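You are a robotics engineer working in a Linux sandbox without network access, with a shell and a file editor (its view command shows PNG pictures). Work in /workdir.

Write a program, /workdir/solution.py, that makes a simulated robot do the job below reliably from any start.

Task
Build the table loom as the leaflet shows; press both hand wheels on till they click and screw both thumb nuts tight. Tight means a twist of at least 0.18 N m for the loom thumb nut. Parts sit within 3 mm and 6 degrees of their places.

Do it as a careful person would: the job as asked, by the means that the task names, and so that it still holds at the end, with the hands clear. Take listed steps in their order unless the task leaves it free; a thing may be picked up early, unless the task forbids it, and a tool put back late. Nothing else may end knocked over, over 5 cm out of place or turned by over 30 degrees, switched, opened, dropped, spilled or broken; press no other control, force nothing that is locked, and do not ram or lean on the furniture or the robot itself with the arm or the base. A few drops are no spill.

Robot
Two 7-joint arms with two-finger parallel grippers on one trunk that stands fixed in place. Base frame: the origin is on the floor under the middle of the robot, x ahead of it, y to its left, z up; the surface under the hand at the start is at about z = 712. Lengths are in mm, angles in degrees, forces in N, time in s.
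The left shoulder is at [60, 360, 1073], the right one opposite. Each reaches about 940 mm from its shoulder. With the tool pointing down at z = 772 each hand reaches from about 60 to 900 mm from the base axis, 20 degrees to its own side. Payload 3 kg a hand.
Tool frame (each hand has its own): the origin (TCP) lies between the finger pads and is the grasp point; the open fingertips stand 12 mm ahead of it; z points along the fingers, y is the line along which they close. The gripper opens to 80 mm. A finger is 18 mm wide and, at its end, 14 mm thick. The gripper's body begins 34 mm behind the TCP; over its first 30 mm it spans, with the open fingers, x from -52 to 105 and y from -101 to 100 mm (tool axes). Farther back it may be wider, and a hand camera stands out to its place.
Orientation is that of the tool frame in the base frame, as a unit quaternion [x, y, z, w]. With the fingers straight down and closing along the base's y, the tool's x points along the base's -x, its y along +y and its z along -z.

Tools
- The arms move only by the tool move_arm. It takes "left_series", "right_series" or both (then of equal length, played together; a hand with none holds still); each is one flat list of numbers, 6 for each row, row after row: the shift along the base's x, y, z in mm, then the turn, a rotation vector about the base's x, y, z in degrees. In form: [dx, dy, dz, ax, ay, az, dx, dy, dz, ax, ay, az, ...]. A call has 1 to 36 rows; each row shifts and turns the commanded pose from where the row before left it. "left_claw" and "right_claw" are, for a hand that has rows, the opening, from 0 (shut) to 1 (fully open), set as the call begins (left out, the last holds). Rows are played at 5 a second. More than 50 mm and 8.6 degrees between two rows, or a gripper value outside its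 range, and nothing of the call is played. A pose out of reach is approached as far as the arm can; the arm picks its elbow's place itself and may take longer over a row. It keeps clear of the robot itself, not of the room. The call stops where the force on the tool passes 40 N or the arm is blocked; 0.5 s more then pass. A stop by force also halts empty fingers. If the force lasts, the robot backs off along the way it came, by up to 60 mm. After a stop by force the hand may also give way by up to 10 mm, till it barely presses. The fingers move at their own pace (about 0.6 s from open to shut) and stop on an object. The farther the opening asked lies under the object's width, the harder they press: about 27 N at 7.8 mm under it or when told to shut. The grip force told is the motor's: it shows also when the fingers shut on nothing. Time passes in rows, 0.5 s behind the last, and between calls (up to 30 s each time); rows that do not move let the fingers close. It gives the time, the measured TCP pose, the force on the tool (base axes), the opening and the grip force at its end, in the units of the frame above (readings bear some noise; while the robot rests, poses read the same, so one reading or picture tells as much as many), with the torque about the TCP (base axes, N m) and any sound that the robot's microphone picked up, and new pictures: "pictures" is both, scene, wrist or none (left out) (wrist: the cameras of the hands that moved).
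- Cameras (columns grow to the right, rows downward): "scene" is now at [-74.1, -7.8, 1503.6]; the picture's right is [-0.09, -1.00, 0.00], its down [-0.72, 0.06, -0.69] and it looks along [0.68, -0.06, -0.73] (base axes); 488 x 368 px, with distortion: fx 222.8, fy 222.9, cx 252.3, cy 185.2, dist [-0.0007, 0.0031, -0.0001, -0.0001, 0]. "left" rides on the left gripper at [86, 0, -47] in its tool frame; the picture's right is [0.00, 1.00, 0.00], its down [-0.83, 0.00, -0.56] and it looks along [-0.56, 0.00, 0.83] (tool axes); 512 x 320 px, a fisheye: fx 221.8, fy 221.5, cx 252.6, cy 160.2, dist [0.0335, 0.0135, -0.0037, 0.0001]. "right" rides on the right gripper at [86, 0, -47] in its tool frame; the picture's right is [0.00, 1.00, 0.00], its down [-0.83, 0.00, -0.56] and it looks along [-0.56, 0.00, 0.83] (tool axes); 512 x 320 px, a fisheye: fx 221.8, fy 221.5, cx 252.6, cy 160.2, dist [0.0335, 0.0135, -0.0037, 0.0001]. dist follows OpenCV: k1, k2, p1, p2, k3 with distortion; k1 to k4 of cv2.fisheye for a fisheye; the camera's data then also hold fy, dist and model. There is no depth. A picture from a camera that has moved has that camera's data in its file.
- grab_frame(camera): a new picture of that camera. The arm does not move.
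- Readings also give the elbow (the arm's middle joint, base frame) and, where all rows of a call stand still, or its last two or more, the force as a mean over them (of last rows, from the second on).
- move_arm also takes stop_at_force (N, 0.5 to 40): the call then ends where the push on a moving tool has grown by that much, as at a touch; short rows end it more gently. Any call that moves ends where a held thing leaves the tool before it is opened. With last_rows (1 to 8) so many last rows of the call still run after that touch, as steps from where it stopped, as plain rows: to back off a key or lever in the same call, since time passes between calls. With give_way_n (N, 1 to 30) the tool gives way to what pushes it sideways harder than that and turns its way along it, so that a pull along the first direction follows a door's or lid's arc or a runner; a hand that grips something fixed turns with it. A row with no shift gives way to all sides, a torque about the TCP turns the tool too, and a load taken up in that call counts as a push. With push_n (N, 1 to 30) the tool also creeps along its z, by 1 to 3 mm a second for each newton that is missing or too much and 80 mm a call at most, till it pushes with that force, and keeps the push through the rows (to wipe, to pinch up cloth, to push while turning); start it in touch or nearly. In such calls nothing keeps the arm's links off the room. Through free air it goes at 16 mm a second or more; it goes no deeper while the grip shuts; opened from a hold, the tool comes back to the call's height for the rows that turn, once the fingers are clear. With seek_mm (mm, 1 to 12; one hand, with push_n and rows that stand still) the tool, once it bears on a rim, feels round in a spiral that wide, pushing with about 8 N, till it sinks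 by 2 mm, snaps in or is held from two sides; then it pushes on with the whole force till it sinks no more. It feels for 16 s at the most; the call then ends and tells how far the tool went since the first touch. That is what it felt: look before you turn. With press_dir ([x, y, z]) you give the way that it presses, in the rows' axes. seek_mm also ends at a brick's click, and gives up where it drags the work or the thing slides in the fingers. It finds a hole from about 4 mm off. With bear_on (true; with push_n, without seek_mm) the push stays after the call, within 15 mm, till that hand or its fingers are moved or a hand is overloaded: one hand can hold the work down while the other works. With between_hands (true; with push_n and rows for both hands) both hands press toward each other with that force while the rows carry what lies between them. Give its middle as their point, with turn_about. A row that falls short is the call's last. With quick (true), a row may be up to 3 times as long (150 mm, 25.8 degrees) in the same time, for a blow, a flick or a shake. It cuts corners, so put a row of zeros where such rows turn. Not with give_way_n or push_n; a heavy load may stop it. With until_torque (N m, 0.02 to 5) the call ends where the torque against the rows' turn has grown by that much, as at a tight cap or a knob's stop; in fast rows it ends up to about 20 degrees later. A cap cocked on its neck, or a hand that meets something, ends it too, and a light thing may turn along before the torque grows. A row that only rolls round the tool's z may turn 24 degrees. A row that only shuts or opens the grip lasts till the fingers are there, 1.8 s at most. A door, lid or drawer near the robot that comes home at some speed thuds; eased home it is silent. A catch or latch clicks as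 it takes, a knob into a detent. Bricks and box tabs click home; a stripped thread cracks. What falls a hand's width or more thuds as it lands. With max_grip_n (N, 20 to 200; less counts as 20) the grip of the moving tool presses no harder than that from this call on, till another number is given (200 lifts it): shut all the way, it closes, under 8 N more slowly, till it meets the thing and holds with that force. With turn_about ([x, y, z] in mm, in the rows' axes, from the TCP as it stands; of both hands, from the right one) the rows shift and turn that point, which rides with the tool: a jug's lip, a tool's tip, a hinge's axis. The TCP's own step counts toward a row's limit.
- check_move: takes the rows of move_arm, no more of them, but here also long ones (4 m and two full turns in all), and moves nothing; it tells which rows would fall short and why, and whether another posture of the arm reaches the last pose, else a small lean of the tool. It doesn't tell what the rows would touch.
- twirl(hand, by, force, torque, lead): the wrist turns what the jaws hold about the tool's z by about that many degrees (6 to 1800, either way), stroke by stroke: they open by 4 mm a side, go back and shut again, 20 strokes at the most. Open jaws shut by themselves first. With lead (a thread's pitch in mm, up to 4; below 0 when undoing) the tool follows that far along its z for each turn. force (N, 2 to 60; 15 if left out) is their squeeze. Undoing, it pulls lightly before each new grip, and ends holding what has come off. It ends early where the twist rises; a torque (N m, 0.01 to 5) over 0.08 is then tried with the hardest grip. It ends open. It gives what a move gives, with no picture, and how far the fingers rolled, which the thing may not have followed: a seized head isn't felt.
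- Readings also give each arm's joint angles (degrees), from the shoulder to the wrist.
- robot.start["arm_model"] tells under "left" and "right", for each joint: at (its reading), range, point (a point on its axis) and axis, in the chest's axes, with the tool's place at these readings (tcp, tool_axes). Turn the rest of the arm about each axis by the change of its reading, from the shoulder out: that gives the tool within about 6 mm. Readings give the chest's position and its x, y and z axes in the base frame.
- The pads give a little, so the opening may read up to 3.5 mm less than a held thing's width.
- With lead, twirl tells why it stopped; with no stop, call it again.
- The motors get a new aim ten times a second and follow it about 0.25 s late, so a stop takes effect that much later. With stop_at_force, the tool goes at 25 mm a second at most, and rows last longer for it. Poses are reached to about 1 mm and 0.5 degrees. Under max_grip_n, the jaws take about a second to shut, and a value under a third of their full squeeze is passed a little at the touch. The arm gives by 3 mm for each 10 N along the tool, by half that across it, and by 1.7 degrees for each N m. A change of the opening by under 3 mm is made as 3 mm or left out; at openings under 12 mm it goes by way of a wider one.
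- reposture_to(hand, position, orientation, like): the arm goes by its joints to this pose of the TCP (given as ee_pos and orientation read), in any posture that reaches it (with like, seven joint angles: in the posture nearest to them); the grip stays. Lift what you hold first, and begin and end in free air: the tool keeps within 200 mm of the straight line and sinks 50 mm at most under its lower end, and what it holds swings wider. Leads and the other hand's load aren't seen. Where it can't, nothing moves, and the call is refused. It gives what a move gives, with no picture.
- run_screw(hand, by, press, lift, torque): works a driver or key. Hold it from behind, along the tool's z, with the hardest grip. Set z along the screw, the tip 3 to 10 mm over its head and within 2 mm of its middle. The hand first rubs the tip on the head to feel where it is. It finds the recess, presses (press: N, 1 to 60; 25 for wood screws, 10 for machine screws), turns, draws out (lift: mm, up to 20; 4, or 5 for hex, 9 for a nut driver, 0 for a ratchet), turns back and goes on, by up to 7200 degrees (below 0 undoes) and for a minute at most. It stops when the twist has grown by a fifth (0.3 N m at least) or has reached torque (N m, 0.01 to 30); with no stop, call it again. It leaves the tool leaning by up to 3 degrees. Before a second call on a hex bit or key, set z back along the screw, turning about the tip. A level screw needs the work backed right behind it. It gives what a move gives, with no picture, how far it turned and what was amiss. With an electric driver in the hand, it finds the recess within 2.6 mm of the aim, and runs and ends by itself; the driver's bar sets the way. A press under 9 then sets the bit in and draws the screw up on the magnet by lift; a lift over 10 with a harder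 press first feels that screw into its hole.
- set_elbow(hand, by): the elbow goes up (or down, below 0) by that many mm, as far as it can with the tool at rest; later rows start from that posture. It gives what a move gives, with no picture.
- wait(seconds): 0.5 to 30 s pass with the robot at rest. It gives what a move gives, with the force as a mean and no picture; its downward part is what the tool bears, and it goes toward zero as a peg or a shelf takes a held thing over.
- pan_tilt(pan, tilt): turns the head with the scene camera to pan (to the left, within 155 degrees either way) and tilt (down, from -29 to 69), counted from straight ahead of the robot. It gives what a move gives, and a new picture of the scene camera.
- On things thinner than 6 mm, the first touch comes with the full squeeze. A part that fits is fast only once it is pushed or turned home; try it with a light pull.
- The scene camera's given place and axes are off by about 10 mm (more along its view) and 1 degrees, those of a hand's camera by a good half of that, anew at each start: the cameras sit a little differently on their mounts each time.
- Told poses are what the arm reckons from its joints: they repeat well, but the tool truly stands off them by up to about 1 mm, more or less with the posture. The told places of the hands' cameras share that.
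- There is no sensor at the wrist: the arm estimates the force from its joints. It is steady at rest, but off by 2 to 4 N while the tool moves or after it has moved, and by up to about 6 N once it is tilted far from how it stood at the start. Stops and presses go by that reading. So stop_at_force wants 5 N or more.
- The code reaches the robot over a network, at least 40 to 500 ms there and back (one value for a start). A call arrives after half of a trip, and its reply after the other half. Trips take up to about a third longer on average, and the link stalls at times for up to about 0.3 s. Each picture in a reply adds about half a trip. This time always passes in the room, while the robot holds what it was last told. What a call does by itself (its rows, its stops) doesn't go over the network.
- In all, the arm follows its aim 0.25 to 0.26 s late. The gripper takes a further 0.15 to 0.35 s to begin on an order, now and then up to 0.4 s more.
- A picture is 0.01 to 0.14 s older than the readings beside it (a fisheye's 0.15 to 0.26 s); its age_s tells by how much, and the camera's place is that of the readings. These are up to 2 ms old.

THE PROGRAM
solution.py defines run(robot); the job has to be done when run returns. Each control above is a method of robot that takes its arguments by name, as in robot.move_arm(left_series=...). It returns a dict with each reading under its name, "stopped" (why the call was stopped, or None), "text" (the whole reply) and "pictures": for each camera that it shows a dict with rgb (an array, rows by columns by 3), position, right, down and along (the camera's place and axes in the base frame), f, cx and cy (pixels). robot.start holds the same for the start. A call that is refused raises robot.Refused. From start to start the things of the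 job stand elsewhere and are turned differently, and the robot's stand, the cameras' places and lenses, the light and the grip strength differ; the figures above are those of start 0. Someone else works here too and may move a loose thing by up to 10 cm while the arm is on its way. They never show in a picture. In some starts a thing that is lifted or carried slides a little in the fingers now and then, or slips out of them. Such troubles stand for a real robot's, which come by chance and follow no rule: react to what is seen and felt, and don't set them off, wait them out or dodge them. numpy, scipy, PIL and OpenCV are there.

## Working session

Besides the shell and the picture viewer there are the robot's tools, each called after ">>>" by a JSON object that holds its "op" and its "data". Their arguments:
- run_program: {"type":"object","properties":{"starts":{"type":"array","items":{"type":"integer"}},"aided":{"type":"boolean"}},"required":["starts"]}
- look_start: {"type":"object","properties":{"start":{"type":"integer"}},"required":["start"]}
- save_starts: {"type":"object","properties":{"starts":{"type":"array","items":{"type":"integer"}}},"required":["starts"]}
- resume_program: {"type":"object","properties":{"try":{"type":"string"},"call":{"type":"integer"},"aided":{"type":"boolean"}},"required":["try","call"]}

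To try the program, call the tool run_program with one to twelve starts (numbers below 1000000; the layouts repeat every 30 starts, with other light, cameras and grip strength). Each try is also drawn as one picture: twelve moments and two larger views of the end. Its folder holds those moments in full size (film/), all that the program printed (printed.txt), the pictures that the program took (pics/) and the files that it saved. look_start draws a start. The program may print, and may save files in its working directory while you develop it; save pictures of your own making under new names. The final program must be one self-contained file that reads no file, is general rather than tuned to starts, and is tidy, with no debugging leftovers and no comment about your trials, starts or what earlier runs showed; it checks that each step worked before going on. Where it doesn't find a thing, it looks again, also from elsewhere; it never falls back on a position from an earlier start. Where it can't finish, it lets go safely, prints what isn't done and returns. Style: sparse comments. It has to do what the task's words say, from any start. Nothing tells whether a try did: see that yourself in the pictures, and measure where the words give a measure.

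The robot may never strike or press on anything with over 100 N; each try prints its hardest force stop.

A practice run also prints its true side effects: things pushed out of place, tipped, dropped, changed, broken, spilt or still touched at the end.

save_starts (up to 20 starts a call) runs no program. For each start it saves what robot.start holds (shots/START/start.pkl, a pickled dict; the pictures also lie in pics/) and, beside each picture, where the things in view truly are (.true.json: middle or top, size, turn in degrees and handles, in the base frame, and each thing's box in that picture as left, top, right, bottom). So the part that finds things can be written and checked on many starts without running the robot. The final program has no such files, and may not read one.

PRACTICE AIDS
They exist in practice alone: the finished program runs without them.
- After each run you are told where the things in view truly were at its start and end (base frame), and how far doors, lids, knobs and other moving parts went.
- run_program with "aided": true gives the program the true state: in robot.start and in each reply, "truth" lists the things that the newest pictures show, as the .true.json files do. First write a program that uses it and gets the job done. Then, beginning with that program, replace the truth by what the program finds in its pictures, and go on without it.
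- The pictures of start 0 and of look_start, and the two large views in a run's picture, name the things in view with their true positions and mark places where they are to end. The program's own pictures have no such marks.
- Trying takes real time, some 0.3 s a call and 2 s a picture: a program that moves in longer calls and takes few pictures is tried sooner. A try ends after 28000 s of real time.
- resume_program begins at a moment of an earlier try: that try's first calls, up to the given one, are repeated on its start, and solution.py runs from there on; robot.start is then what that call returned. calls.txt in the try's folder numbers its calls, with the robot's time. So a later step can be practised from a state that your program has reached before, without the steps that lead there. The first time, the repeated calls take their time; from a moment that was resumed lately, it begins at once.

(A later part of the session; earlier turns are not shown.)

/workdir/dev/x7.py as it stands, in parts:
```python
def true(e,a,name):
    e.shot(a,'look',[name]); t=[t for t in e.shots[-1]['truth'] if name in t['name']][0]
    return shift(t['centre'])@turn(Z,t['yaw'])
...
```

View /workdir/tmp/a.png

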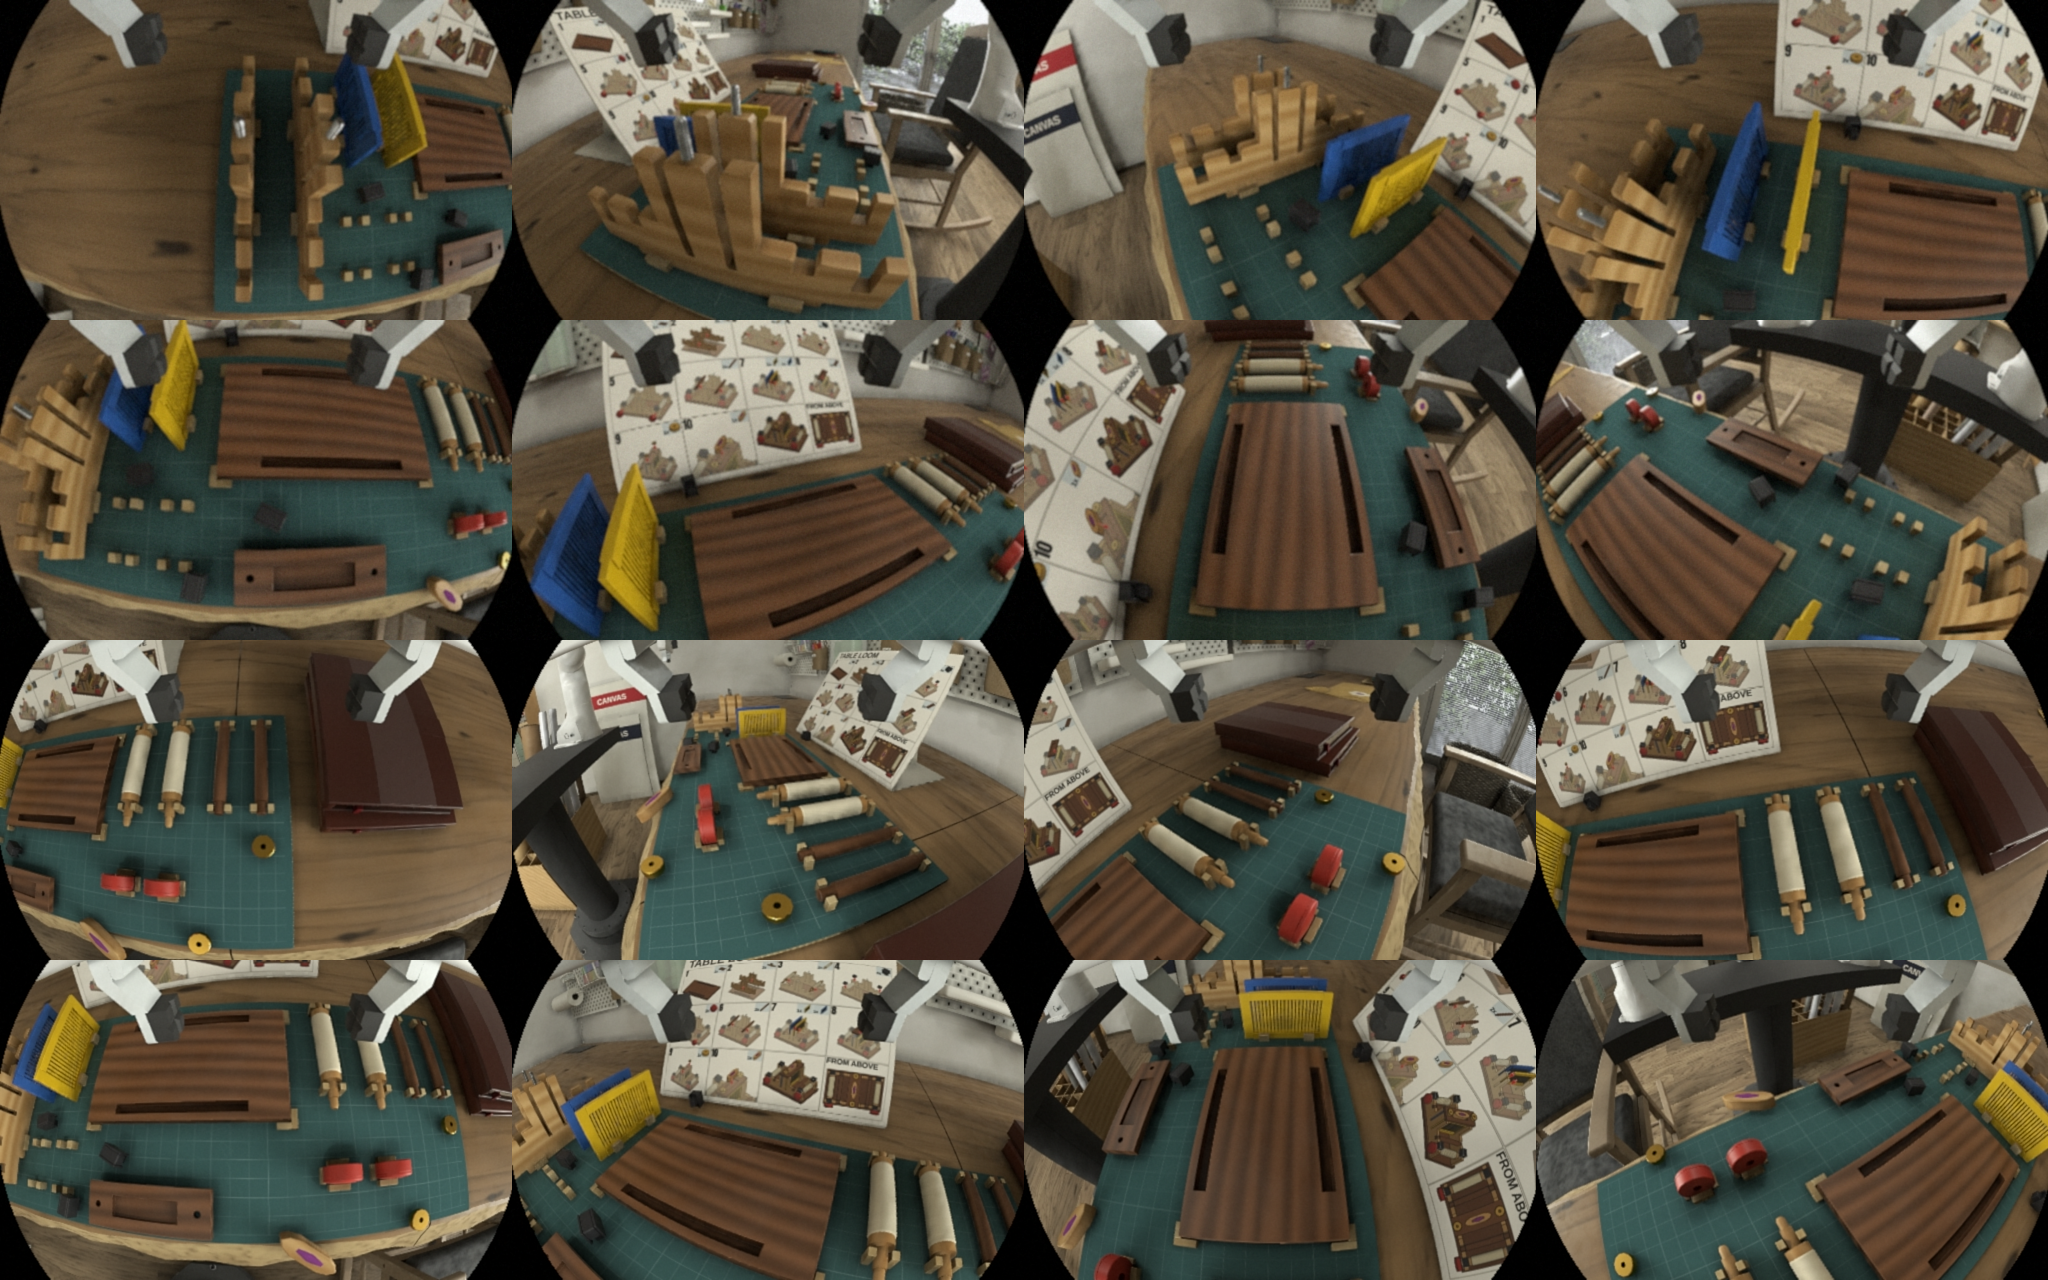

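```bash
cd /workdir; grep -n -i -A3 -B2 "out of reach" runs/*/printed.txt | cut -c1-420 | head -40; grep -h "heard" runs/*/printed.txt | cut -c1-300 | head; head -12 runs/014_start0/calls.txt | cut -c1-200; python3 -c "
import pickle; s=pickle.load(open('shots/0/start.pkl','rb')); print(list(s.keys())); print(list(s['pictures']['left'].keys()))"
```

```text
runs/009_start22/printed.txt-18-   T loom hand wheel [632.0, -210.0, 761.0] -90.0 90 [735.0, 788.0]
runs/009_start22/printed.txt-19-hold [ 735.  -209.6  765.9] F [-0.5  0.2  0.6] M [-0.03, 0.03, -0.06] w 24.2 42.8 t 232.8 []
runs/009_start22/printed.txt:20:press at [564.2 -71.3 906.6] F [-0.8  0.8 -1.5] M [0.07, 0.11, -0.14] w 0.0 29.9 t 236.6 ['left hand out of reach, approached as far as the arm can: row 13 (row 13: the arm would meet the other arm; short by 15.0 mm and 1.0 degrees)']
runs/009_start22/printed.txt-21-[  42.8 -134.7 -136.6   -6.    -6.4    1.4] [ 37.4  25.4   0.8 121.5 -21.1   3.8  63.9]
runs/009_start22/printed.txt-22-press touch [564.2 -71.2 906.6] F [-0.4  1.1 -1.2] M [0.08, 0.14, -0.13] w 0.0 30.2 t 238.8 []
runs/009_start22/printed.txt-23-   T loom side [655.0, -110.0, 788.0] -90.0 0 [722.0, 855.0]
--
runs/009_start22/printed.txt-86-STOP [735.7 -10.6 781.8] F [0.1 0.9 1.1] M [-0.04, 0.04, -0.11] w 40.0 0.1 t 300.1 ['stops so far: 1, the hardest at 106 N', 'stopped in row 17 (left hand): the force on the tool passed its limit at 106 N (the readings are from after the stop); the commanded pose is now the measured one']
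runs/009_start22/printed.txt-87-hold [739.7  -6.7 785.9] F [-2.9 10.6 29.3] M [0.17, 0.28, -0.27] w 0.0 33.6 t 305.9 ['stops so far: 2, the hardest at 106 N']
runs/009_start22/printed.txt:88:press at [564.1 -75.1 887.2] F [-1.7 -0.8  2. ] M [0.01, -0.17, -0.05] w 0.0 29.8 t 309.3 ['right hand out of reach, approached as far as the arm can: row 5 (row 5: the arm would meet the other arm; short by 29.0 mm and 3.0 degrees)', 'stops so far: 2, the hardest at 106 N']
runs/009_start22/printed.txt-89-[  42.9   65.1 -119.2    0.1   -8.4    0. ] [  2.4  19.8  25.8 128.4 -41.6  24.   62.9]
runs/009_start22/printed.txt-90-press touch [566.7 -75.1 886.9] F [-1.2 -0.1  1.5] M [-0.12, -0.15, -0.13] w 0.0 30.0 t 311.5 ['stops so far: 2, the hardest at 106 N']
runs/009_start22/printed.txt-91-   T loom side [655.0, -112.0, 788.0] -90.0 0 [722.0, 855.0]
wheel push [640.4  -7.3 764.9] F [-9.1  0.8  4.2] M [-0.14, 0.03, 0.08] w 38.9 42.5 t 265.6 ['heard: thud']
  push [ 614.4 -213.2  763.7] F [-17.3   0.5  -1.4] M [0.12, 0.42, -0.27] w 0.0 30.2 t 295.9 ['heard: snap']
  push [612.5 -10.3 763.6] F [-14.3   2.3   3.1] M [0.11, 0.38, 0.0] w 0.0 29.5 t 331.8 ['heard: snap']
twirl [ 659.  -108.9  867.4] F [-1.6  1.1  1.3] M [-0.27, -0.14, -0.16] w 0.0 25.7 t 542.7 ['heard: thud', 'stops so far: 3, the hardest at 72 N', 'fingers rolled: 130.0', 'strokes: 2', 'stopped: the grip shut on nothing']
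1 3.3 s move_arm
2 5.4 s move_arm
3 5.6 s grab_frame
4 9.3 s move_arm
5 9.5 s grab_frame
6 14.8 s move_arm
7 15.0 s grab_frame
8 17.9 s move_arm
9 18.1 s grab_frame
10 20.0 s move_arm
11 20.2 s grab_frame
12 22.9 s move_arm
['stopped', 'text', 'time', 'left_ee_pos', 'left_orientation', 'left_wrist_force', 'left_ft_torque', 'left_width', 'left_gripper_force', 'left_joint angles', 'left_elbow', 'right_ee_pos', 'right_orientation', 'right_wrist_force', 'right_ft_torque', 'right_width', 'right_gripper_force', 'right_joint angles', 'right_elbow', 'chest position', 'chest axes', 'head pan, tilt', 'pictures', 'arm_model']
['position', 'right', 'down', 'along', 'f', 'cx', 'cy', 'fy', 'dist', 'model', 'age_s', 'rgb']
```

```bash
cd /workdir; cat runs/013_start22/printed.txt | cut -c1-330 | tail -22; python3 -c "
import json; print(json.load(open('shots/0/pics/000_scene.true.json'))['things'][:2])"
```

```text
nut shut [ 619.2 -449.9  732.4] F [-0.6  0.9  1.6] M [-0.18, -0.07, -0.08] w 23.5 42.4 t 513.0 ['stops so far: 2, the hardest at 54 N']
nut lifted [ 619.3 -450.   762.3] F [ 0.2 -0.2  0.5] M [-0.09, -0.01, -0.23] w 23.5 43.2 t 514.6 ['stops so far: 2, the hardest at 54 N']
   T loom side [658.0, -109.0, 788.0] -90.0 0 [722.0, 855.0]
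   T loom side [777.0, -109.0, 788.0] 90.0 0 [722.0, 855.0]
   T loom thumb nut [658.0, -109.0, 865.0] 88.0 0 [858.0, 872.0]
nut down [ 657.8 -108.6  864.5] F [-0.1  0.1  1.8] M [-0.17, -0.07, -0.04] w 23.5 42.4 t 522.3 ['stops so far: 2, the hardest at 54 N', "stopped in row 9 (right hand): the force on the tool changed by as much as was asked; the commanded pose now lies on the row's line, as far along as the tool got"]
   T loom thumb nut [658.0, -109.0, 856.0] 88.0 0 [850.0, 863.0]
twirl [ 657.5 -108.9  862.5] F [0.  0.2 2.4] M [-0.15, 0.0, -0.13] w 37.7 0.0 t 564.1 ['stops so far: 2, the hardest at 54 N', 'fingers rolled: 540.0', 'strokes: 5']
   T loom top bar [717.0, -109.0, 839.0] -90.0 0 [834.0, 844.0]
   T loom thumb nut [658.0, -109.0, 855.0] -93.0 0 [848.0, 861.0]
twirl [ 657.5 -108.6  861.3] F [0.3 1.9 1.6] M [-0.33, 0.05, -0.11] w 37.7 0.0 t 606.2 ['stops so far: 2, the hardest at 54 N', 'fingers rolled: 540.0', 'strokes: 5']
   T loom top bar [717.0, -109.0, 839.0] -90.0 0 [834.0, 844.0]
   T loom thumb nut [658.0, -109.0, 853.0] 86.0 0 [847.0, 860.0]
twirl [ 656.4 -108.4  860.2] F [-0.8  0.8  0.5] M [-0.23, -0.06, -0.04] w 37.7 0.0 t 648.7 ['stops so far: 2, the hardest at 54 N', 'fingers rolled: 540.0', 'strokes: 5']
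   T loom top bar [717.0, -109.0, 839.0] -90.0 0 [834.0, 844.0]
   T loom thumb nut [658.0, -109.0, 852.0] -95.0 0 [845.0, 858.0]
twirl [ 657.2 -108.2  858.8] F [-0.1  1.3  1.6] M [-0.22, -0.07, -0.17] w 37.7 0.1 t 691.5 ['stops so far: 2, the hardest at 54 N', 'fingers rolled: 540.0', 'strokes: 5']
   T loom top bar [718.0, -109.0, 839.0] -90.0 0 [834.0, 844.0]
   T loom thumb nut [658.0, -109.0, 850.0] 86.0 0 [844.0, 857.0]
twirl [ 657.1 -108.4  858.8] F [-0.6  1.3  2.3] M [-0.24, -0.14, -0.18] w 37.7 0.1 t 705.3 ['stops so far: 2, the hardest at 54 N', 'fingers rolled: 2.0', 'strokes: 2', 'stopped: the twist at the wrist rose to the torque asked for']
   T loom top bar [718.0, -109.0, 839.0] -90.0 0 [834.0, 844.0]
   T loom thumb nut [658.0, -109.0, 850.0] 77.0 0 [844.0, 857.0]
[{'name': 'loom side', 'centre': [665.0, 235.0, 784.0], 'size': [244.0, 12.0, 133.0], 'yaw': 0.0, 'tilt': 0, 'foot_top_z': [718.0, 851.0], 'box': [179, 165, 190, 207]}, {'name': 'loom side', 'centre': [665.0, 175.0, 784.0], 'size': [244.0, 12.0, 133.0], 'yaw': 0.0, 'tilt': 0, 'foot_top_z': [718.0, 851.0], 'box': [194, 160, 203, 206]}]
```

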